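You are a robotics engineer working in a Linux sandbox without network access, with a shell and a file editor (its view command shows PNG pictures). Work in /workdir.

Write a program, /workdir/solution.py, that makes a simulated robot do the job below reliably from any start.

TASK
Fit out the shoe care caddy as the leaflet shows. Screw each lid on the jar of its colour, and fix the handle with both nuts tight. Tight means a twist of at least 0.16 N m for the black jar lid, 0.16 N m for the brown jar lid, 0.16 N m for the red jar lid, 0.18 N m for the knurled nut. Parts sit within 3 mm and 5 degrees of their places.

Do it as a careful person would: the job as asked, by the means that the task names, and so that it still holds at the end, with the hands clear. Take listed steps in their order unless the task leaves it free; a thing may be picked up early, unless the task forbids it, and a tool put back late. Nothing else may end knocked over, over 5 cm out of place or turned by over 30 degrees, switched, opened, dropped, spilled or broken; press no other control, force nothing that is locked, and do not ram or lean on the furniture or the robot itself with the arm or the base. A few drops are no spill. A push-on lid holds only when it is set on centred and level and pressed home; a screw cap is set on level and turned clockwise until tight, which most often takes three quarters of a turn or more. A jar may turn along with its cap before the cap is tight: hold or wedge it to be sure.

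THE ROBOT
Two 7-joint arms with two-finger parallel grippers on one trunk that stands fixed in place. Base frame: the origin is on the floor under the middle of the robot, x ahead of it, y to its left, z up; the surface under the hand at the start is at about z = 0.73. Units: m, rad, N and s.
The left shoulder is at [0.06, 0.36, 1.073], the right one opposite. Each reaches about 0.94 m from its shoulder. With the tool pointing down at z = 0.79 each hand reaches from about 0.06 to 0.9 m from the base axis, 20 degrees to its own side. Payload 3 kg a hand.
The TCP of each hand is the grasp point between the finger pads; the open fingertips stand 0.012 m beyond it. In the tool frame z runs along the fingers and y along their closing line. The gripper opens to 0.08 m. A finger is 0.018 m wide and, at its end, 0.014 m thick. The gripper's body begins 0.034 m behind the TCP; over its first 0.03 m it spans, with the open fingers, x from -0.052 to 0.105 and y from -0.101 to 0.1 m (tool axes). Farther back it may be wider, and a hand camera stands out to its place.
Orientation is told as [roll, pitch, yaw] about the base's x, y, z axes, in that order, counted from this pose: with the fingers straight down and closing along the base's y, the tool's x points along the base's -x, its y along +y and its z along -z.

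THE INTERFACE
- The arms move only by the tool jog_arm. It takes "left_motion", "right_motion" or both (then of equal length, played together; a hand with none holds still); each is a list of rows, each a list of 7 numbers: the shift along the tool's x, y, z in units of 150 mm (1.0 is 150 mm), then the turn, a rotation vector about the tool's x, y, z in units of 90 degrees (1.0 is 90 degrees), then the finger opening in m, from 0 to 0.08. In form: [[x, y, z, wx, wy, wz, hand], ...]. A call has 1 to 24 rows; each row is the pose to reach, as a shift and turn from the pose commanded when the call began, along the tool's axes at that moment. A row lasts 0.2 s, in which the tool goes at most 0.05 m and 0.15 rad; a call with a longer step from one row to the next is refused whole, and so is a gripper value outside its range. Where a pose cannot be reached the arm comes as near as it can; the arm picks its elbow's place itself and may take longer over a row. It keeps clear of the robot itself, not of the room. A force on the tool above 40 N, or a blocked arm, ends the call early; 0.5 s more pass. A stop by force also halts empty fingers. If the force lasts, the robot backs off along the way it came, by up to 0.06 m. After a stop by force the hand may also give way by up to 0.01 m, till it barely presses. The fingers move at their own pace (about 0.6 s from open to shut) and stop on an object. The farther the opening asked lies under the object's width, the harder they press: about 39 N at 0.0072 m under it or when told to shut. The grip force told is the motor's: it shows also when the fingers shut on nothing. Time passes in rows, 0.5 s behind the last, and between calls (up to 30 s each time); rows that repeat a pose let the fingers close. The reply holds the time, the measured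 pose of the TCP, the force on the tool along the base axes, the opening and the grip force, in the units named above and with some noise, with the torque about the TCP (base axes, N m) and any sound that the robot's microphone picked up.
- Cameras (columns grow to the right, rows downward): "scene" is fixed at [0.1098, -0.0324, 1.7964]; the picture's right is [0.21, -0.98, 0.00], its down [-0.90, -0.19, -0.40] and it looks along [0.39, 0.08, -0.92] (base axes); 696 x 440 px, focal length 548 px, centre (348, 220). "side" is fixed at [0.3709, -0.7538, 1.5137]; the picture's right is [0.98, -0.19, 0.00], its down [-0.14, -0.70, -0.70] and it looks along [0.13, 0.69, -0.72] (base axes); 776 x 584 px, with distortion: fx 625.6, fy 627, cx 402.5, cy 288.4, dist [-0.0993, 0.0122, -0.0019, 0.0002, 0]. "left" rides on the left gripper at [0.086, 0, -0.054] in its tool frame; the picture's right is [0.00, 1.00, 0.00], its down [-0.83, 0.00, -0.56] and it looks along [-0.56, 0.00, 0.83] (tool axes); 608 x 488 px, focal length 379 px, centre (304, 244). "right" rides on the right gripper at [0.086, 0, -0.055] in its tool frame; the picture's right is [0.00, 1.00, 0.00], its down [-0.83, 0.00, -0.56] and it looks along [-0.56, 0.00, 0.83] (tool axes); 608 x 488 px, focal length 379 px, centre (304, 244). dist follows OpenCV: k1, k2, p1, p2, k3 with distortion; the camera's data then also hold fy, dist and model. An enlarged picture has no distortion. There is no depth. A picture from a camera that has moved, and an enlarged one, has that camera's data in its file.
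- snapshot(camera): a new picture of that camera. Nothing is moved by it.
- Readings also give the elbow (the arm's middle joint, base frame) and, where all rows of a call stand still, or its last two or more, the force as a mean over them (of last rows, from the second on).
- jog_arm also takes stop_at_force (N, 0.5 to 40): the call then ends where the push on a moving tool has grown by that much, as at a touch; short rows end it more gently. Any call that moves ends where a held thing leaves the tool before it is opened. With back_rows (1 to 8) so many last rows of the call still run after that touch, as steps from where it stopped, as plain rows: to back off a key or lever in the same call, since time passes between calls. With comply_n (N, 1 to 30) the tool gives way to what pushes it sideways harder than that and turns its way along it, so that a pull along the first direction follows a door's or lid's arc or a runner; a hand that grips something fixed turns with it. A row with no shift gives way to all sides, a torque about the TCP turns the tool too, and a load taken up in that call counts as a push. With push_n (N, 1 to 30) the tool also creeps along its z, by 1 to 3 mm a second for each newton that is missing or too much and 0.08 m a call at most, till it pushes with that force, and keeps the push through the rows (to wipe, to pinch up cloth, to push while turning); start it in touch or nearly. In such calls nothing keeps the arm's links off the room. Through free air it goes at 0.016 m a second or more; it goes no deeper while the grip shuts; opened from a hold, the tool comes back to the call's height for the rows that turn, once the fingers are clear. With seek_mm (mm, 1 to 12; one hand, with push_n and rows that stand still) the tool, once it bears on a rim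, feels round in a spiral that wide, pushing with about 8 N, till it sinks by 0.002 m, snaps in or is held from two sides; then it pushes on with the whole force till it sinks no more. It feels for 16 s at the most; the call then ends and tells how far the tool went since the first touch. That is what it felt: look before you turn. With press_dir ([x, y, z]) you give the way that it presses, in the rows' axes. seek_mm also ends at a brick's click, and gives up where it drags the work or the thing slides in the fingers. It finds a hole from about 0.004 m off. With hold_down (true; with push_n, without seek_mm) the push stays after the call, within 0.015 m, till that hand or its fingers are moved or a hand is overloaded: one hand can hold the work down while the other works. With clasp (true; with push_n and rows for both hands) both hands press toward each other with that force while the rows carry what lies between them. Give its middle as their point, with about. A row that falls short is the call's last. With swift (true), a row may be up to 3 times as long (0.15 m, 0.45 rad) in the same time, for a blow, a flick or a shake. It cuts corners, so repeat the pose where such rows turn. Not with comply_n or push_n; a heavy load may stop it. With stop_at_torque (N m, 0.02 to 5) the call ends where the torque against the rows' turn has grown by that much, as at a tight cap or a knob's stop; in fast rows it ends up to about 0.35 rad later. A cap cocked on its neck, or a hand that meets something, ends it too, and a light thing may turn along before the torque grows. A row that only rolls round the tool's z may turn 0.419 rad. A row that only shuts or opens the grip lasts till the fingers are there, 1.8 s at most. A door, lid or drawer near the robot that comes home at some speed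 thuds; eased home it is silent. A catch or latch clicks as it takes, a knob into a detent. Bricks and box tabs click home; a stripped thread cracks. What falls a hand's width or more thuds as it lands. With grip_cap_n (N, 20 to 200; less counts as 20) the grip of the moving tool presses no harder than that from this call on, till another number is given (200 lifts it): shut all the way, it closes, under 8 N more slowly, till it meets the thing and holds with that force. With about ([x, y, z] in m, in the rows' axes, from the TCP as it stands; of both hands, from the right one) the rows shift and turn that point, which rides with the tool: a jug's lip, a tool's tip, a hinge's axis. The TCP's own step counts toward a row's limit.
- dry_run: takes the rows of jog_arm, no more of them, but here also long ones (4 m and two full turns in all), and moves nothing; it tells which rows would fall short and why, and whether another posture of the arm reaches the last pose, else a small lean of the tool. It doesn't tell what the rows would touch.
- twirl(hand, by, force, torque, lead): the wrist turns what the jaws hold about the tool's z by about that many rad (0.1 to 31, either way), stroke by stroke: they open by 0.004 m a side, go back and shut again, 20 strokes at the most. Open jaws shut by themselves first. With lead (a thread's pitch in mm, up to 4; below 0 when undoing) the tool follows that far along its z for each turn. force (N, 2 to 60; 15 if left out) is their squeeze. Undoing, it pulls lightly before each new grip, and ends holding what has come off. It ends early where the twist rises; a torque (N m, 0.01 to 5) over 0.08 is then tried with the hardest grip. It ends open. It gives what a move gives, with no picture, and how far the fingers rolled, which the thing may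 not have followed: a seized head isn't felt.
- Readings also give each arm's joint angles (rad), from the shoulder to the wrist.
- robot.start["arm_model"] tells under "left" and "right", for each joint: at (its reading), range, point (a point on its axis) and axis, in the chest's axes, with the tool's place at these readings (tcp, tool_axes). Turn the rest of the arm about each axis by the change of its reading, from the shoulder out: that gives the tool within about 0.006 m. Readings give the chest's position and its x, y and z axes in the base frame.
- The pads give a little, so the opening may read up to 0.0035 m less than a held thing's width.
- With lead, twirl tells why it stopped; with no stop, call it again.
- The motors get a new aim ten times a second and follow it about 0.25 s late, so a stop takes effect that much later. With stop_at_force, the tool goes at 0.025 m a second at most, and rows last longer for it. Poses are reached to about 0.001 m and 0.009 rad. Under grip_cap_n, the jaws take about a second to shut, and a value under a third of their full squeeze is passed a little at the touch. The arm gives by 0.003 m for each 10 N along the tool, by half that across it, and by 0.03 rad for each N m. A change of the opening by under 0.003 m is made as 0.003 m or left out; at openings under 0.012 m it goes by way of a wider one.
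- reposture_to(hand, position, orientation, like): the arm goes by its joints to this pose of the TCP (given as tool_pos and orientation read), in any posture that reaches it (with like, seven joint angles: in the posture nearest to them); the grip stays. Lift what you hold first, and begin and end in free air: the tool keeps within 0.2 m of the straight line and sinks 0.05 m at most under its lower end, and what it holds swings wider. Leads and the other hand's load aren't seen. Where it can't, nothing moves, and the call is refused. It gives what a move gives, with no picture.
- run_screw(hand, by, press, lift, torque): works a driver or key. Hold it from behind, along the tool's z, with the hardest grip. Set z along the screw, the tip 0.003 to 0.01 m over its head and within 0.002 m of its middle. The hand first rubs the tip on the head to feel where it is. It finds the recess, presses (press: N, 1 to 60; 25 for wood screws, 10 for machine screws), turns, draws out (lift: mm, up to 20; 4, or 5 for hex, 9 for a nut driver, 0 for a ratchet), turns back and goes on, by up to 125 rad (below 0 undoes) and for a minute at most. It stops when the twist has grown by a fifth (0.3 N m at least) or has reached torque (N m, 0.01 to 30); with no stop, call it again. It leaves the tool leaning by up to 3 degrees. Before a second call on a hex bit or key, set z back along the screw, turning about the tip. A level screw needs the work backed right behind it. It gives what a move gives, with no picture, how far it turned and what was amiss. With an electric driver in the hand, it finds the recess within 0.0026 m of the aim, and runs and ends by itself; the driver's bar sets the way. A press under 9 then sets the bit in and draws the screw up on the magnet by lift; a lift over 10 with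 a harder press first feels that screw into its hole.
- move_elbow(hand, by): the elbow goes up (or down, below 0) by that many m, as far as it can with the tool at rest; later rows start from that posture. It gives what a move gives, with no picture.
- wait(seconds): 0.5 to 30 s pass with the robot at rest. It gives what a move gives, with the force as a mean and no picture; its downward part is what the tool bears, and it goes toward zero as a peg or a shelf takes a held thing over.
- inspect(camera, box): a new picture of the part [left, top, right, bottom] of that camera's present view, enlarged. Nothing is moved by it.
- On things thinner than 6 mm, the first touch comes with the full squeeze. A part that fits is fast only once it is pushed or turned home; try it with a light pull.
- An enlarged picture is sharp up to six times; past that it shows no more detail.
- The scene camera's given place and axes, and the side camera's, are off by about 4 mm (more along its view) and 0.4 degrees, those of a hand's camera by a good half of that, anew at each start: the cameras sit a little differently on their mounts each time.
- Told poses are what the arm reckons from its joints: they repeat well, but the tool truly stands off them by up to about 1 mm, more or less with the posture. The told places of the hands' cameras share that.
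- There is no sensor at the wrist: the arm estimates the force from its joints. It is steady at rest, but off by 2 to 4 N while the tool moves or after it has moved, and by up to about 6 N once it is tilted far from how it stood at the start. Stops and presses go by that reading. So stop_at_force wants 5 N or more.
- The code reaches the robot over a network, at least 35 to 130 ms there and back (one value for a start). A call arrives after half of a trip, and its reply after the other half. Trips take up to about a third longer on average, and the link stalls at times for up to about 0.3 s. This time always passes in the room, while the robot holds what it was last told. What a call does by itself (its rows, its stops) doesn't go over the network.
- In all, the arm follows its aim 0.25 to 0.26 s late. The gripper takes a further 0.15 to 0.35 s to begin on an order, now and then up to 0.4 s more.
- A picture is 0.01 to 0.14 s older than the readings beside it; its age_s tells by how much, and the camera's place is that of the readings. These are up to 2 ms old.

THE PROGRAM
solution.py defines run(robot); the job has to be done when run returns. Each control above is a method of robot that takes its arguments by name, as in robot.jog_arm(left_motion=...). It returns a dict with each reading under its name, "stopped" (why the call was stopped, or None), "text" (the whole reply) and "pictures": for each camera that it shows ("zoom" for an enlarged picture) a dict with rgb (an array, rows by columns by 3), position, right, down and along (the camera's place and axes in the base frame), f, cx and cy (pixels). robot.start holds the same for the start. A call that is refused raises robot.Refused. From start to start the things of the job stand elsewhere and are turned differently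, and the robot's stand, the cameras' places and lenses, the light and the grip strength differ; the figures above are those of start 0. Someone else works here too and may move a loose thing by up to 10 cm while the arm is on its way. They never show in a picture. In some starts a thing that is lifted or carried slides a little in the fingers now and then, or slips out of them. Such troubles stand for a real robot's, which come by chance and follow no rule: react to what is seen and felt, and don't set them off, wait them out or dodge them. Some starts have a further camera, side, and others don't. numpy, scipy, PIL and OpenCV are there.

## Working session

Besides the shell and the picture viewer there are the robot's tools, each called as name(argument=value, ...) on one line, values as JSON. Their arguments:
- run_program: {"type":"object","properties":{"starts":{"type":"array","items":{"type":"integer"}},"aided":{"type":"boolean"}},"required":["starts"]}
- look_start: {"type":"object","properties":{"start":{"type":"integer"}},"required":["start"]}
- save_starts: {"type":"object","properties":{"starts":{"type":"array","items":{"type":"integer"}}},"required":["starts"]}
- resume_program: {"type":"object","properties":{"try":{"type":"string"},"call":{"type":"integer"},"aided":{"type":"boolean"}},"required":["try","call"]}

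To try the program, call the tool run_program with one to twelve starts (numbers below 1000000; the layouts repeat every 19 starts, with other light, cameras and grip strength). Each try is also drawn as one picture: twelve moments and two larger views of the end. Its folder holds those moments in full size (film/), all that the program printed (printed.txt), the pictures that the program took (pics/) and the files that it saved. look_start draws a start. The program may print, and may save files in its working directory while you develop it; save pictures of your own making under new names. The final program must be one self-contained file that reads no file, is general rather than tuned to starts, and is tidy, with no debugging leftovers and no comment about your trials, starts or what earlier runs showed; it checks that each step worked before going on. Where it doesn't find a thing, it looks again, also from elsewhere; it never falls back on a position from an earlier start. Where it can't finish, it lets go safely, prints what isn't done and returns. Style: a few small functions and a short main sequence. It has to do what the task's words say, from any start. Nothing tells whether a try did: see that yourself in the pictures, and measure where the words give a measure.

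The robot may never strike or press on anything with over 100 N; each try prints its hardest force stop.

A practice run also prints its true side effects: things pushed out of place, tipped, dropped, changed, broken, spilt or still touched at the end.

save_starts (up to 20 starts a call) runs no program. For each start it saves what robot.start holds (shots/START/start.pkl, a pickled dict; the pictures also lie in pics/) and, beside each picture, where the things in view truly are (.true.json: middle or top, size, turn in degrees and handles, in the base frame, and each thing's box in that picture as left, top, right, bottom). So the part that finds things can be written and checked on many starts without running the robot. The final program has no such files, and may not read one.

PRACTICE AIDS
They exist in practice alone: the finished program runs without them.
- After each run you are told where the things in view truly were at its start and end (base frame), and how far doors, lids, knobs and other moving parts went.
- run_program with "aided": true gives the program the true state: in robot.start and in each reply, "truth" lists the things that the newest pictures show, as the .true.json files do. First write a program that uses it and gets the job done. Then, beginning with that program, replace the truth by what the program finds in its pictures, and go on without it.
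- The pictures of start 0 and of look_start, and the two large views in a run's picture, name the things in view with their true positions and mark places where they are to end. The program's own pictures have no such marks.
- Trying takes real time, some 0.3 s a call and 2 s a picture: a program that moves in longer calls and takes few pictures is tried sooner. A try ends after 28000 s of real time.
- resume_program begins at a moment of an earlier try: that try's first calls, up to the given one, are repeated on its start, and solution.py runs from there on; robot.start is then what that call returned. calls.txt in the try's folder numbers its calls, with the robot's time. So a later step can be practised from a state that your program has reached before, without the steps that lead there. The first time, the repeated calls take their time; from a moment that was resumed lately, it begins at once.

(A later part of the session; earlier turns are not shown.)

```bash
cd /workdir; ls; ls src dev runs; cat src/a_arm.py src/b_shapes.py
```

```text
dev
pics
runs
shots
solution.py
src
start0
truth_all.txt
dev:
ba.py
ba_caddy.py
ba_caddy2.py
ba_caddy3.py
dims.py
dims2.py
dims3.py
dims4.py
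dims5.py
e_cal.pkl
e_right0.npy
fing.py
geo.py
grid.py
lab.py
lib0.py
lsq.py
mount.py
mount2.py
sheet.py
t_ik.py
tail_cal.py
tail_survey.py

runs:
002_start0
003_start0
004_start0
005_start0
005_start1
005_start10
005_start5
006_start0
006_start1
006_start2
006_start3
006_start4
006_start5
006_start6
006_start7
006_start8
006_start9
007_start0
008_start0
009_start1
009_start2
009_start3
009_start4
009_start5
009_start6
009_start7
009_start8
009_start9
010_start10
010_start11
010_start12
010_start13
010_start14
010_start15
010_start16
010_start17
010_start18
010_start4
010_start8

src:
a_arm.py
b_shapes.py
c_parts.py
d_vision.py
import cv2
import numpy as np
from scipy.optimize import least_squares
from scipy.spatial.transform import Rotation

UP = np.array([0.0, 0.0, 1.0])
DOWN = np.diag([-1.0, 1.0, -1.0])


class Trouble(Exception):
    """A step did not work out."""


def turn(vector):
    return cv2.Rodrigues(np.asarray(vector, float))[0]


def turn_of(matrix):
    return Rotation.from_matrix(matrix).as_rotvec()


def unit(v):
    return v / np.maximum(np.linalg.norm(v, axis=-1, keepdims=True), 1e-12)


def pose(position, rotation=np.eye(3)):
    T = np.eye(4)
    T[:3, :3], T[:3, 3] = rotation, position
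    return T


def place(T, points):
    return np.asarray(points, float) @ T[:3, :3].T + T[:3, 3]


def inv(T):
    return pose(-T[:3, :3].T @ T[:3, 3], T[:3, :3].T)


def moved(T, shift):
    return pose(T[:3, 3] + shift, T[:3, :3])


def downward(yaw, pitch=0.0):
    """Tool axes with the fingers down; pitch turns the camera's view towards the vertical."""
    return turn(UP * yaw) @ turn([0, pitch, 0]) @ DOWN


class Arm:
    def __init__(self, robot, side):
        self.robot, self.side = robot, side
        model = robot.start["arm_model"][side]
        chest = pose(robot.start["chest position"], np.array(robot.start["chest axes"]).T)
        self.q0, self.range = np.array(model["at"]), np.array(model["range"])
        self.points = place(chest, model["point"])
        self.axes = unit(np.array(model["axis"]) @ chest[:3, :3].T)
        self.tool0 = chest @ pose(model["tcp"], np.array(model["tool_axes"]).T)
        self.sign = np.sign(self.axes[0, 2])
        self.jaws = 0.08
        self.read(robot.start)

    def read(self, reply):
        self.reply = reply
        angles = Rotation.from_euler("xyz", reply[self.side + "_orientation"])
        self.T = pose(reply[self.side + "_tool_pos"], angles.as_matrix() @ DOWN)
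        self.q = np.array(reply[self.side + "_joint angles"])
        self.opening = reply[self.side + "_opening"]
        self.force = np.array(reply[self.side + "_force"])
        self.torque = np.array(reply[self.side + "_wrist_torque"])
        return reply

    def chain(self, q):
        T, points, axes = np.eye(4), [], []
        for point, axis, angle in zip(self.points, self.axes, q - self.q0):
            points.append(place(T, point))
            axes.append(T[:3, :3] @ axis)
            R = turn(axis * angle)
            T = T @ pose(point - R @ point, R)
        return T @ self.tool0, np.array(points), np.array(axes)

    def posture(self, goal):
        """Joint angles for a tool pose and how awkward they are (inf: out of reach).

        The elbow stays up; where the arm has to fold too far, it swings to the robot's right."""
        offset = goal[:3, 3] - self.points[0]
        bearing = np.arctan2(offset[1], offset[0])
        yaw = np.arctan2(-goal[0, 1], goal[1, 1])
        low, high = self.range[:, 0] + 0.12, self.range[:, 1] - 0.12
        low[3], high[3] = 0.6, self.range[3, 1] - 0.03
        roll = (self.sign * (bearing - yaw) - low[6] + 0.28) % (2 * np.pi) + low[6] - 0.28
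        near = np.clip((0.32 - np.hypot(*offset[:2])) / 0.1, 0, 1)
        rest = np.array([self.sign * bearing, 0.0, 0.0, 2.2, 0.0, 1.0, roll])
        rest += near * np.array([0.6 * self.sign, -0.9, -0.8 * self.sign, 0.5, -0.6 * self.sign, 0, 0])
        weight = np.array([0.3, 0.02, 1.0, 0.02, 0.5, 0.02, 0.02])

        def misses(q):
            T = self.chain(q)[0]
            return np.r_[300 * (T[:3, 3] - goal[:3, 3]), 100 * turn_of(T[:3, :3] @ goal[:3, :3].T), weight * (q - rest)]

        def slopes(q):
            T, points, axes = self.chain(q)
            return np.vstack([300 * np.cross(axes, T[:3, 3] - points).T, 100 * axes.T, np.diag(weight)])

        fit = least_squares(misses, np.clip(rest, low + 0.01, high - 0.01), slopes, bounds=(low, high), max_nfev=60)
        if np.linalg.norm(fit.fun[:6]) > 0.3:
            return fit.x, np.inf
        room = np.minimum(fit.x - low, high - fit.x)
        return fit.x, np.linalg.norm(fit.fun[6:]) + np.sum(np.clip(0.25 - room, 0, None)) + near

    def jog(self, goals, jaws=None, step=0.04, angle=0.14, rest=0, **options):
        """Straight moves through the given tool poses; returns why the arm stopped, if it did."""
        self.jaws = self.jaws if jaws is None else jaws
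        path = [self.T]
        for goal in np.reshape(goals, (-1, 4, 4)):
            start = path[-1]
            shift, swing = goal[:3, 3] - start[:3, 3], turn_of(goal[:3, :3] @ start[:3, :3].T)
            count = int(np.ceil(max(np.linalg.norm(shift) / step, np.linalg.norm(swing) / angle, 1)))
            path += [pose(start[:3, 3] + shift * s, turn(swing * s) @ start[:3, :3]) for s in np.arange(1, count + 1) / count]
        path += [path[-1]] * rest
        for first in range(0, len(path) - 1, 24):
            rows = [inv(path[first]) @ T for T in path[first + 1:first + 25]]
            rows = [[*(T[:3, 3] / 0.15).tolist(), *(turn_of(T[:3, :3]) / (np.pi / 2)).tolist(), float(self.jaws)] for T in rows]
            self.read(self.robot.jog_arm(**{self.side + "_motion": rows}, **options))
            if self.reply["stopped"]:
                break
        return self.reply["stopped"]

    def wait(self, seconds=0.5):
        self.read(self.robot.wait(seconds=seconds))

    def swing(self, goal):
        """Go to a pose in free air by the joints, ending in the planned posture."""
        q, cost = self.posture(goal)
        if not np.isfinite(cost):
            raise Trouble(f"the {self.side} hand cannot reach {goal[:3, 3].round(3)}")
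        angles = Rotation.from_matrix(goal[:3, :3] @ DOWN).as_euler("xyz")
        self.read(self.robot.reposture_to(hand=self.side, position=goal[:3, 3].tolist(), orientation=angles.tolist(), like=q.tolist()))


# ---------------------------------------------------------------- shapes (mm in, metres out)

def outline(length, width, radius=0.0):
    """A rectangle with rounded corners, anticlockwise; with the full radius, a circle."""
    count = 1 if radius == 0 else 12 if radius > 23 else 8 if radius > 7 else 4
    angles = (np.arange(4 * count) + 0.5) * np.pi / (2 * count)
    ways = np.c_[np.cos(angles), np.sin(angles)]
    return np.sign(ways) * [length / 2 - radius, width / 2 - radius] + ways * radius / np.cos(np.pi / (4 * count))


def disc(diameter):
    return outline(diameter, diameter, diameter / 2)


def at_height(points, z, at=(0, 0)):
    return np.c_[points + at, np.full(len(points), z)] / 1000


class Solid:
    """A convex body through outlines that lie one over the other."""

    def __init__(self, *levels):
        after = np.roll(np.arange(len(levels[0])), -1)
        bands = [unit(np.cross(low[after] - low, high - low)) for low, high in zip(levels, levels[1:])]
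        faces = [np.tile(-UP, (len(after), 1)), *bands, np.tile(UP, (len(after), 1))]
        self.corners = np.vstack(levels)
        self.normals = np.unique(np.vstack(faces).round(5), axis=0)
        self.offsets = (self.corners @ self.normals.T).max(0)
        self.middle = self.corners.mean(0)
        self.radius = np.linalg.norm(self.corners - self.middle, axis=1).max()
        self.edges = [edge for level, under, over in zip(levels, faces, faces[1:]) for edge in zip(level, level[after], under, over)]
        self.edges += [edge for low, high, band in zip(levels, levels[1:], bands)
                       for edge in zip(low[after], high[after], band, band[after])]

    def distance(self, points):
        return (points @ self.normals.T - self.offsets).max(-1)

    def hides(self, points, eye):
        depth = points @ self.normals.T - self.offsets + 0.0002
        slope = (eye - points) @ self.normals.T
        cross = -depth / np.where(np.abs(slope) < 1e-9, 1e-9, slope)
        enter, leave = np.where(slope < -1e-9, cross, 0).max(1), np.where(slope >= -1e-9, cross, 1).min(1)
        return np.maximum(enter, 0) < np.minimum(leave, 1)


def prism(low, z0, z1, at=(0, 0), high=None):
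    return Solid(at_height(low, z0, at), at_height(low if high is None else high, z1, at))


def turned(*profile):
    """A round body from pairs of diameter and height."""
    return Solid(*(at_height(disc(profile[1][0]) * diameter / profile[1][0], z) for diameter, z in profile))


def box(x0, x1, y0, y1, z0, z1):
    return prism(outline(abs(x1 - x0), abs(y1 - y0)), z0, z1, ((x0 + x1) / 2, (y0 + y1) / 2))


def ring(points, z, at=(0, 0), facing=1):
    """A line drawn on a face that looks up (1), down (-1) or outwards (0)."""
    corners = at_height(points, z, at)
    ends = np.roll(corners, -1, 0)
    normals = unit(np.cross(ends - corners, UP)) if facing == 0 else np.tile(UP * facing, (len(corners), 1))
    return list(zip(corners, ends, normals, normals))


class Shape:
    """Solids and the points along their edges. `plain` solids hide and obstruct, but show no clean edge."""

    def __init__(self, solids, rings=(), plain=(), spacing=0.003):
        self.solids = [*solids, *plain]
        rows = []
        for owner, edges in [(solid, solid.edges) for solid in self.solids] + [(None, line) for line in rings]:
            for a, b, one, other in edges:
                count = max(1, round(np.linalg.norm(b - a) / spacing))
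                points = a + (np.arange(count)[:, None] + 0.5) / count * (b - a)
                clean = np.full(count, owner not in plain and np.linalg.norm(b - a) > 0.0005)
                for solid in solids:
                    clean &= (solid.distance(points) > 0.00005) | (solid is owner) | (owner is None)
                rows.append(np.c_[points, np.tile(np.r_[unit(b - a), one, other], (count, 1)), clean])
        rows = np.vstack(rows)
        corners = np.vstack([solid.corners for solid in self.solids])
        self.cloud = np.vstack([corners, rows[np.unique((rows[:, :3] / 0.004).round(), axis=0, return_index=True)[1], :3]])
        self.points, self.tangents, self.one, self.other = np.split(rows[rows[:, 12] > 0, :12], 4, axis=1)
        self.sharp = np.sum(self.one * self.other, 1) < 0.85
        self.sharp |= np.all(self.one == self.other, 1)
        self.low, self.high = corners.min(0), corners.max(0)
        self.middle = (self.low + self.high) / 2
        self.radius = np.linalg.norm(corners - self.middle, axis=1).max()

    def distance(self, points):
        return np.min([solid.distance(points) for solid in self.solids], 0)

    def hides(self, points, eye):
        hidden = np.zeros(len(points), bool)
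        rays = unit(points - eye)
        for solid in self.solids:
            near = ~hidden & (np.linalg.norm(np.cross(rays, solid.middle - eye), axis=1) < solid.radius)
            hidden[near] = solid.hides(points[near], eye)
        return hidden

    def contour(self, eye):
        """Indices of the edge points that show from a place given in the shape's own frame."""
        one, other = (np.sum(normals * (eye - self.points), 1) > 0 for normals in (self.one, self.other))
        index = np.flatnonzero((one != other) | (one & self.sharp))
        return index[~self.hides(self.points[index], eye)]
```

```bash
cd /workdir; cat src/c_parts.py src/d_vision.py dev/lab.py dev/dims.py dev/lsq.py
```

```text
def caddy_shape():
    """Origin under its middle, x to the back, y to the left."""
    solids, plain = [box(7.3, 62.5, 30.5, 35.5, 8, 39.5)], [box(-71.5, 71.5, -151.5, 151.5, 0, 8)]
    for side in (-1, 1):
        end = (0, side * 143.5)
        solids += [box(side * 62.5, side * 71.5, -135.5, 135.5, 0, 40), prism(outline(143, 16), 0, 40, end),
                   prism(outline(66, 16), 40, 82, end, outline(36, 16)), prism(outline(36, 16), 82, 118, end, outline(30, 16)),
                   prism(disc(6), 118, 143, end)]
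        solids += [box(x - 1.5, x + 1.5, side * 131.5, side * 135.5, 8, 38) for x in (-0.2, 8.6)]
    solids += [box(-62.5, -58.5, y + rib - 1.5, y + rib + 1.5, 8, 38) for y in (-69, 0, 69) for rib in (-4.4, 4.4)]
    return Shape(solids, plain=plain, spacing=0.004)


CADDY = caddy_shape()
LONG = Shape([prism(outline(5, 270), 0, 44)]
             + [box(-6.5, -2.5, y + rib - 1.5, y + rib + 1.5, 0, 30) for y in (-69, 0, 69) for rib in (-4.4, 4.4)])
SHORT = Shape([prism(outline(63, 5), 0, 44)], spacing=0.002)
JAR = Shape([prism(disc(55), 0, 36), prism(disc(49), 36, 50)], [ring(disc(43), 50)])
LID = Shape([prism(disc(56), 0, 14)])
SPONGE = Shape([prism(outline(56, 56, 10), 0, 48)], [ring(outline(56, 56, 10), 24, facing=0)])
BRUSH = Shape([prism(outline(48, 156, 18), 22, 40), prism(outline(48, 156, 18), 40, 45, high=outline(38, 146, 13))],
              [ring(outline(48, 156, 18), 40, facing=0)], [prism(outline(38, 140, 10), 0, 22)])
BLOCK = Shape([prism(outline(48, 94), 0, 44)], [ring(disc(13), 44, (0, y)) for y in (-33, 0, 33)])
DAUBER = Shape([prism(disc(12), 0, 66), prism(disc(23), 66, 74)], plain=[prism(disc(22), 74, 96)], spacing=0.002)
HANDLE = Shape([prism(outline(26, 311), 0, 14)], [ring(disc(8), 14, (0, y)) for y in (-143.5, 143.5)])
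NUT = Shape([prism(disc(26), 0, 10), prism(disc(26), 10, 12, high=disc(22))], [ring(disc(6), 12)], spacing=0.002)


# ---------------------------------------------------------------- seeing

class View:
    """A picture with the pose of its camera; `screens` are shapes with poses that may hide things in it."""

    def __init__(self, picture, correction=np.eye(4), screens=()):
        axes = Rotation.from_matrix(np.c_[picture["right"], picture["down"], picture["along"]]).as_matrix()
        self.told = pose(picture["position"], axes)
        self.T = self.told @ correction
        self.f, self.centre = picture["f"], np.array([picture["cx"], picture["cy"]]) - 0.5
        self.size = np.array(picture["rgb"].shape[1::-1])
        self.levels = [cv2.GaussianBlur(picture["rgb"].astype(np.float32), (0, 0), 0.7)]
        self.screens = list(screens)

    def pixels(self, points):
        local = place(inv(self.T), points)
        return self.centre + self.f * local[..., :2] / np.maximum(local[..., 2:], 1e-4)

    def sample(self, pixels, level=0):
        while len(self.levels) <= level:
            self.levels.append(cv2.pyrDown(self.levels[-1]))
        grid = np.clip(pixels / 2 ** level, -9, 9999).reshape(len(pixels), -1, 2).astype(np.float32)
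        values = cv2.remap(self.levels[level], grid, None, cv2.INTER_CUBIC, borderMode=cv2.BORDER_REPLICATE)
        return values.reshape(*pixels.shape[:-1], 3)

    def shows(self, points, others=()):
        pixels = self.pixels(points)
        seen = np.all((pixels > 4) & (pixels < self.size - 5), 1)
        for shape, T in [*self.screens, *others]:
            seen[seen] = ~shape.hides(place(inv(T), points[seen]), place(inv(T), self.T[:3, 3]))
        return seen

    def edges(self, points, tangents, reach):
        """Look across predicted edges, about `reach` metres far, for the picture's own.

        Gives for each the plane through the camera and the edge found (its normal in the camera's axes),
        how plain that edge is (0 to 1) and how many pixels away it lies."""
        pixels = self.pixels(points)
        along = unit(self.pixels(points + 1e-4 * tangents) - pixels)
        across = along[:, ::-1] * [-1, 1]
        span = max(reach * self.f / np.median(place(inv(self.T), points)[:, 2]), 1.2)
        level = int(np.clip(np.log2(span / 3), 0, 4))
        step = 2 ** level * (0.5 if span < 4 else 1)
        offsets = np.arange(-np.ceil(1.6 * span / step) - 2, np.ceil(1.6 * span / step) + 3) * step
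        beside = np.array([-2, -1, 0, 1, 2]) * 2 ** level * 1.2
        values = self.sample(pixels[:, None, None] + offsets[:, None, None] * across[:, None, None]
                             + beside[:, None] * along[:, None, None], level)
        profile = values.mean(2)
        slope = np.linalg.norm(profile[:, 2:] - profile[:, :-2], axis=2) * 2 ** level / (2 * step)
        askew = np.linalg.norm(values[:, 2:-2, 3:].mean(2) - values[:, 2:-2, :2].mean(2), axis=2) / 3.6
        before, peak, after, offsets = slope[:, :-2], slope[:, 1:-1], slope[:, 2:], offsets[2:-2]
        plain = peak ** 2 / (peak ** 2 + 4 * askew ** 2 + 3.0 ** 2) * (peak >= before) * (peak >= after)
        plain *= np.sqrt(peak / (peak.max(1, keepdims=True) + 1e-6))
        pick = np.arange(len(points)), np.argmax(plain * np.exp(-0.5 * (offsets / span) ** 2), 1)
        bend = np.minimum(before[pick] - 2 * peak[pick] + after[pick], -1e-6)
        away = offsets[pick[1]] + step * np.clip(0.5 * (before[pick] - after[pick]) / bend, -1, 1)
        found = (pixels + away[:, None] * across - self.centre) / self.f
        return np.c_[across, -np.sum(across * found, 1)], plain[pick], away


def observe(shape, T, view, reach, others=()):
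    """Edge points of a shape (in its own frame) and what the view shows for them; None if hardly any is in view."""
    index = shape.contour(place(inv(T), view.T[:3, 3]))
    index = index[view.shows(place(T, shape.points[index]), others)]
    if len(index) < 6:
        return None
    return shape.points[index], *view.edges(place(T, shape.points[index]), shape.tangents[index] @ T[:3, :3].T, reach)


def twist(T, step):
    """The pose shifted and turned about its own origin, along the base axes."""
    return pose(T[:3, 3] + step[:3], turn(step[3:]) @ T[:3, :3])


def fit(shape, guess, views, reach=0.004, spread=(0.01, 0.2), others=()):
    """The pose near `guess` at which the shape's edges lie on those in the views, and the share of them that do.

    `spread` tells how far off the guess may be in place and in turn (two numbers, or six)."""
    T, share = guess, 0.0
    stiffness = 1 / np.repeat(spread, 6 // len(spread)) ** 2
    for reach in np.geomspace(reach, 0.0004, 3 + int(1.5 * np.log2(reach / 0.0004))):
        seen = [(view, observe(shape, T, view, reach, others)) for view in views]
        seen = [(view, *found) for view, found in seen if found]
        if not seen:
            return T, 0.0
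        points = np.vstack([found[1] for found in seen])
        planes = np.vstack([found[2] @ found[0].T[:3, :3].T for found in seen])
        plain = np.hstack([found[3] for found in seen])
        eyes = np.vstack([np.tile(found[0].T[:3, 3], (len(found[1]), 1)) for found in seen])
        pixel = np.hstack([place(inv(found[0].T) @ T, found[1])[:, 2] / found[0].f for found in seen])
        noise = np.hypot(0.5 * pixel, 0.00012)
        for _ in range(4):
            lever = points @ T[:3, :3].T
            miss = np.sum(planes * (lever + T[:3, 3] - eyes), 1)
            slopes = np.c_[planes, np.cross(lever, planes)]
            weight = plain / (1 + (miss / np.maximum(0.6 * reach, 1.5 * noise)) ** 2) ** 2 / np.maximum(noise, reach / 2) ** 2 / 4
            gone = np.r_[T[:3, 3] - guess[:3, 3], turn_of(T[:3, :3] @ guess[:3, :3].T)]
            T = twist(T, -np.linalg.solve(slopes.T @ (slopes * weight[:, None]) + np.diag(stiffness),
                                          slopes.T @ (weight * miss) + stiffness * gone))
        share = np.mean(np.minimum(1.5 * plain, 1) * np.exp(-0.5 * (miss / (2 * noise)) ** 2))
    return T, share
import glob, json, pickle, os, sys, time
from PIL import Image
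for _f in sorted(glob.glob('/workdir/src/*.py')): exec(compile(open(_f).read(),_f,'exec'))
np.set_printoptions(precision=4,suppress=True,linewidth=170)
def loadpic(path):
    path=path[:-4] if path.endswith('.png') else path
    c=json.load(open(path+'.json')); c['rgb']=np.array(Image.open(path+'.png').convert('RGB')); return c
def survey(s):
    d=glob.glob(f'/workdir/runs/0*_start{s}/survey.pkl')
    if not d: return None
    log=pickle.load(open(d[0],'rb'))
    for l in log: l[2]['rgb']=cv2.imdecode(l[2]['rgb'],1)
    return log
def draw(view,items,scale=1.5,gamma=0.7,color=(0,255,255),others=()):
    im=cv2.resize(view.levels[0],None,fx=scale,fy=scale,interpolation=cv2.INTER_CUBIC); im=(255*(np.clip(im,0,255)/255.)**gamma).astype(np.uint8)
    for shape,T in items:
        i=shape.contour(place(inv(T),view.T[:3,3])); P=place(T,shape.points[i]); P=P[view.shows(P,others)]
        for u,v in (view.pixels(P)+.5)*scale-.5: cv2.circle(im,(int(u*16),int(v*16)),14,color,-1,cv2.LINE_AA,4)
    return im
def tile(ims,cols,out):
    h=max(i.shape[0] for i in ims); w=max(i.shape[1] for i in ims); W=np.zeros((h*((len(ims)+cols-1)//cols),w*cols,3),np.uint8)
    for k,i in enumerate(ims): W[h*(k//cols):h*(k//cols)+i.shape[0],w*(k%cols):w*(k%cols)+i.shape[1]]=i
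    Image.fromarray(W).save(out)
from lab import *
e=np.load('/workdir/dev/e_right0.npy'); E={'right':pose(e[:3],turn(e[3:]))}
e=pickle.load(open('/workdir/dev/e_cal.pkl','rb'))[0,'left']; E['left']=pose(e[:3],turn(e[3:]))
def V(n):
    f=glob.glob(f'/workdir/runs/004_start0/pics/{n:03d}_*.png')[0]; return View(loadpic(f),E['left' if 88<n<145 else 'right'])
def Z(x,y,z,yaw=0): return pose([x,y,z],turn(UP*np.radians(yaw)))
J={'caddy':(CADDY,Z(.568,-.009,.741),(4,5,9,10,13,14,17,18,28,29)),'short':(SHORT,Z(.473,-.256,.741),(47,51,54)),'dauber':(DAUBER,Z(.388,-.289,.741),(37,40,44)),'block':(BLOCK,Z(.558,-.254,.741),(58,61,64)),'brush':(BRUSH,Z(.591,-.391,.741,95),(68,71,74)),'sponge':(SPONGE,Z(.724,-.301,.73,131),(78,81,85)),'jar':(JAR,Z(.527,.347,.741),(90,93,97)),'lid':(LID,Z(.538,.236,.741),(100,104,107)),'nut':(NUT,None,(111,114))}
if __name__=='__main__':
    ims=[]
    for k in sys.argv[2:]:
        sh,T,ns=J[k]; vs=[V(n) for n in ns]
        if T is None:
            v=vs[0]; d=v.T[:3,:3]@np.r_[(np.array([200,268])-v.centre)/v.f,1]; T=pose(v.T[:3,3]+d*(.753-v.T[2,3])/d[2]-[0,0,.012])
        t=time.time(); T,s=fit(sh,T,vs,0.003,(.005,.005,.005,.01,.01,.1)); print(k,T[:3,3],turn_of(T[:3,:3]),round(s,2),round(time.time()-t,2))
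        ims+=[draw(v,[(sh,T)],float(sys.argv[1])) for v in (vs[:3] if k!='caddy' else [vs[i] for i in (0,1,2,5,8,9)])]
    tile(ims,3,'/workdir/pics/a.png')
from lab import *
def lsq(name,make,par,T,vs,fixz=True,reaches=(.002,.0015,.001,.001,.0007,.0005,.0005),others=(),sig=2.0,quiet=False):
    par=dict(par); p0=dict(par); keys=list(par)
    for reach in reaches:
        sh=make(**par); D=[]
        for k in keys:
            for h in (.02,-.02,.005,-.005,.001):
                s2=make(**{**par,k:par[k]+h})
                if len(s2.points)==len(sh.points): D.append((s2.points-sh.points)/h); break
            else: D.append(0*sh.points)
        D=np.stack(D,-1); A=[];b=[];w=[]
        for v in vs:
            i=sh.contour(place(inv(T),v.T[:3,3])); i=i[v.shows(place(T,sh.points[i]),others)]
            if len(i)<6: continue
            P=place(T,sh.points[i]); pl,plain,_=v.edges(P,sh.tangents[i]@T[:3,:3].T,reach); pl=pl@v.T[:3,:3].T
            A.append(np.c_[pl,np.cross(P-T[:3,3],pl),np.einsum('ni,nik->nk',pl@T[:3,:3],D[i])]); b.append(np.sum(pl*(P-v.T[:3,3]),1))
            w.append(plain/np.hypot(.5*place(inv(v.T),P)[:,2]/v.f,.00012)**2)
        A=np.vstack(A);b=np.hstack(b);w=np.hstack(w); x=np.zeros(A.shape[1])
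        prior=np.r_[1e2,1e2,1e12 if fixz else 1e2,1e9,1e9,1,np.full(len(keys),1/sig**2)]; g=np.r_[np.zeros(6),[par[k]-p0[k] for k in keys]]
        for _ in range(8):
            r=b+A@x; ww=w/(1+(r/(.6*reach))**2)**2; H=A.T@(A*ww[:,None])+np.diag(prior); x=-np.linalg.solve(H,A.T@(ww*b)+prior*g)
        T=twist(T,x[:6]); par={k:par[k]+d for k,d in zip(keys,x[6:])}
    if not quiet: print(name,{k:round(float(v),2) for k,v in par.items()},T[:3,3],'med',round(np.median(abs(r))*1000,2))
    return par,T
```

```bash
cd /workdir; cat dev/dims3.py dev/dims4.py dev/dims5.py; cat dev/tail_survey.py
```

```text
from dims import *
def tune(name,make,par,T,ns,spread=(.005,.005,.0002,.003,.003,.1),others=(),wide=2.0):
    vs=[V(n) if isinstance(n,int) else n for n in ns]; sh=make(**par); G=T; T,s=fit(sh,T,vs,0.002,spread,others)
    def score(p,T,sig):
        sh=make(**p); tot=0
        for v in vs:
            o=observe(sh,T,v,max(sig,.0004),others)
            if o: d=o[3]*place(inv(v.T)@T,o[0])[:,2]/v.f; tot+=np.sum(o[2]*np.exp(-.5*(d/sig)**2)-.2)
        return tot
    for rng,sig in ((wide,.0004),(1.0,.0003),(.5,.0002),(.2,.0002)):
        for k in par:
            c=par[k]+np.linspace(-rng,rng,9); par[k]=round(float(c[np.argmax([score({**par,k:x},T,sig) for x in c])]),2)
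        G=T.copy() if spread[2]>.001 else pose([*T[:2,3],G[2,3]],T[:3,:3]); T,s=fit(make(**par),G,vs,0.0008,spread,others)
    print(name,par,T[:3,3],round(s,2)); return [draw(v,[(make(**par),T)],1,others=others) for v in vs[:3]]
def nut(D,c,t,h,H): return Shape([turned((t,0),(D,c),(D,H-c),(t,H))],[ring(disc(h),H)],spacing=.002)
def dauber(S,F,f0,f1): return Shape([prism(disc(S),0,f0-5),prism(disc(F),f0,f1)],plain=[prism(disc(20),f1,96)],spacing=.002)
def block(a,b,h,p,H): return Shape([prism(outline(a,b),0,H)],[ring(disc(h),H,(0,y)) for y in (-p,0,p)])
def brush(a,b,r,z0,z1,c,H): return Shape([Solid(at_height(outline(a,b,r),z0),at_height(outline(a,b,r),z1),at_height(outline(a-2*c,b-2*c,r-c),H))],[],[prism(outline(38,140,10),0,z0)])
def jar(D,f,l0,l1,N,I,H,s): return Shape([turned((D-3,0),(D,1.5),(D,s)),prism(disc(N),s,H)],[ring(disc(I),H),ring(disc(D),l0,facing=0),ring(disc(D),l1,facing=0)])
def lid(D,B,H): return Shape([turned((B,0),(D,H))])
def short(a,b,H): return Shape([prism(outline(a,b),0,H)],spacing=.002)
if __name__=='__main__':
    ims=[]
    ims+=tune('nut',nut,dict(D=25.5,c=1.8,t=22.3,h=6.6,H=15.5),Z(.5794,.1767,.7417),(111,114))[1:]
    ims+=tune('dauber',dauber,dict(S=12,F=23.8,f0=71,f1=77),Z(.3888,-.2885,.742),J['dauber'][2],others=[(Shape([box(-14,14,-75,75,0,25)]),Z(.3888,-.2885,.742))])[1:]
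    ims+=tune('block',block,dict(a=50,b=96,h=13,p=34,H=44),Z(.5586,-.2541,.742),J['block'][2],wide=1)[1:2]
    ims+=tune('brush',brush,dict(a=48,b=156,r=18,z0=24,z1=41,c=4,H=45),Z(.5882,-.3902,.742,95),J['brush'][2])
    ims+=tune('jar',jar,dict(D=54.8,f=0,l0=3.5,l1=32.7,N=49,I=43.6,H=50,s=36),Z(.5284,.347,.7417),J['jar'][2],wide=1)[1:2]
    ims+=tune('lid',lid,dict(D=54.5,B=55.5,H=14),Z(.5392,.2359,.7417),J['lid'][2],wide=1)[1:2]
    tune('short',short,dict(a=63,b=5.3,H=44),Z(.4728,-.2562,.742),J['short'][2],wide=.5)
    tile([cv2.resize(i,None,fx=.8,fy=.8,interpolation=cv2.INTER_AREA) for i in ims],3,'/workdir/pics/a.png')
from dims3 import *
def nut(D,c,t,h,H,k): return Shape([turned((D,k),(D,H-c),(t,H))],[ring(disc(h),H)],spacing=.002)
def jar(l0,f): return Shape([turned((51,0),(54.7,f),(54.7,35.7)),prism(disc(49),35.7,50)],[ring(disc(43.6),50),ring(disc(54.7),l0,facing=0),ring(disc(54.7),32.6,facing=0)])
def caddy(X,Y,Xi,Yi,H,w0,w1,w2,z1,PH,SY,SH,SD,c,g,RH,ry,rg,RW):
    solids=[box(7.3,Xi,30.5,35.5,8,39.5)]; plain=[box(-X,X,-Y,Y,0,8)]; t=Y-Yi
    for side in (-1,1):
        end=(0,side*(Y+Yi)/2)
        solids+=[box(side*Xi,side*X,-Yi,Yi,0,H),prism(outline(2*X,t),0,H,end),prism(outline(w0,t),H,z1,end,outline(w1,t)),prism(outline(w1,t),z1,PH,end,outline(w2,t)),prism(disc(SD),PH,SH,(0,side*SY))]
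        solids+=[box(x-RW/2,x+RW/2,side*(Yi-4),side*Yi,8,RH) for x in (c-g,c+g)]
    solids+=[box(-Xi,-Xi+4,y+rib-RW/2,y+rib+RW/2,8,RH) for y in (-ry,0,ry) for rib in (-rg,rg)]
    return Shape(solids,plain=plain,spacing=.004)
def handle(a,b,h,p,H): return Shape([prism(outline(a,b),0,H)],[ring(disc(h),H,(0,y)) for y in (-p,p)])
def long(a,b,H,ry,rg,RW,RD,RH,R0): return Shape([prism(outline(a,b),0,H)]+[box(-a/2-RD,-a/2,y+rib-RW/2,y+rib+RW/2,R0,RH) for y in (-ry,0,ry) for rib in (-rg,rg)],spacing=.002)
def W(n): return View(loadpic(glob.glob(f'/workdir/runs/003_start0/pics/{n:03d}_*.png')[0]),E['right'])
if __name__=='__main__':
    ims=[]
    tune('nut',nut,dict(D=25.5,c=1.3,t=22.1,h=6.6,H=15.5,k=4.5),Z(.5794,.1767,.7417),(111,114))
    ims+=tune('brush',brush,dict(a=48,b=162,r=18,z0=23,z1=40,c=4,H=45),Z(.591,-.3902,.742,95),J['brush'][2])[2:]
    tune('jar',jar,dict(l0=5.5,f=2),Z(.5284,.347,.7417),J['jar'][2],wide=1)
    tune('handle',handle,dict(a=26,b=311,h=8,p=143.5,H=14),Z(.3853,-.009,.742),[W(n) for n in (23,24,19,11)],wide=2)
    ims+=tune('long',long,dict(a=5.2,b=270,H=44,ry=69,rg=4.4,RW=3,RD=4,RH=32,R0=5),Z(.443,-.009,.742),[W(n) for n in (15,16,23,24)],wide=3)[:2]
    r=tune('caddy',caddy,dict(X=71.3,Y=151.3,Xi=62.5,Yi=135.5,H=40,w0=64,w1=36,w2=30,z1=80,PH=118,SY=143.5,SH=143,SD=6,c=4.2,g=4.4,RH=38,ry=69,rg=4.4,RW=3),Z(.569,-.009,.742),[V(n) for n in (4,28,29,5,9,10,13,14,17,18,22,23,33,34)]+[W(12),W(14),W(20),W(22)],wide=3)
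    tile(ims+r,3,'/workdir/pics/a.png')
from dims4 import *
from lsq import lsq
vs=[V(n) for n in (4,28,29,5,9,10,13,14,17,18,22,23,33,34)]
p,T=lsq('caddy',caddy,dict(X=71.3,Y=151.3,Xi=62.5,Yi=135.5,H=40,w0=66,w1=35,w2=30,z1=78,PH=118,SY=144,SH=142,SD=6,c=4.2,g=4.4,RH=38,ry=69,rg=4.4,RW=3),Z(.569,-.009,.7415),vs)
ims=[draw(v,[(caddy(**p),T)],1.5) for v in (vs[0],vs[3],vs[1],vs[2])]
tile(ims,2,'/workdir/pics/a.png')
CAM=np.array([0.086,0,-0.0547])
def run(robot):
    import pickle
    log=[]
    L, R = Arm(robot,'left'), Arm(robot,'right')
    def snap(A,tag,box=None):
        r=robot.inspect(camera=A.side,box=box) if box else robot.snapshot(camera=A.side)
        c=dict(r['pictures']['zoom' if box else A.side]); c['rgb']=cv2.imencode('.png',c['rgb'])[1]
        log.append((A.side,tag,c,A.T.copy(),A.q.copy(),A.opening,r.get('truth'))); return c
    def go(A,T):
        A.swing(T)
        if A.reply['stopped']: print('STOP',A.side,T[:3,3],A.reply['stopped'])
        A.wait(0.7)
    def eye(A,p,yaw=0,pitch=0.3):
        Rm=downward(yaw,pitch); go(A,pose(np.array(p)-Rm@CAM,Rm))
    L.swing(pose([0.42,0.33,1.12],downward(0)))
    eye(R,[0.42,-0.02,1.22]); snap(R,'first')
    ld = [t for t in log[-1][-1] if t['name']=='long divider'][0]['centre']
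    x,y = ld[0]+0.127,ld[1]
    for A,s in ((R,1),(L,-1)):
        for dx,dy,z,yaw,pitch in ((-.04,0,.97,0,0),(-.03,0,.97,1.2*s,0),(-.03,0,.97,-1.0*s,0),(-0.01,0,.95,0,.55),(0.0,0,1.0,2.4*s,0.1)):
            go(A,pose([x+dx,y+dy,z],downward(yaw,pitch))); snap(A,'caddy')
        if A is L:
            eye(A,[x-0.03,y+0.12,1.08],0,-0.1); snap(A,'leaflet',[204,170,404,330])
        eye(A,[x-0.12,y-s*0.05,1.2]); snap(A,'survey')
        eye(A,[x-0.15,y-s*0.28,1.2],0,.4); snap(A,'survey')
        eye(A,[x-0.04,y-s*0.25,1.2]); snap(A,'survey')
        A.swing(pose([0.42,-s*0.33,1.12],downward(0)))
    pickle.dump(log,open('survey.pkl','wb'))
    print([t['name'] for t in log[-1][-1]][-5:], len(log[-1][-1]))
```

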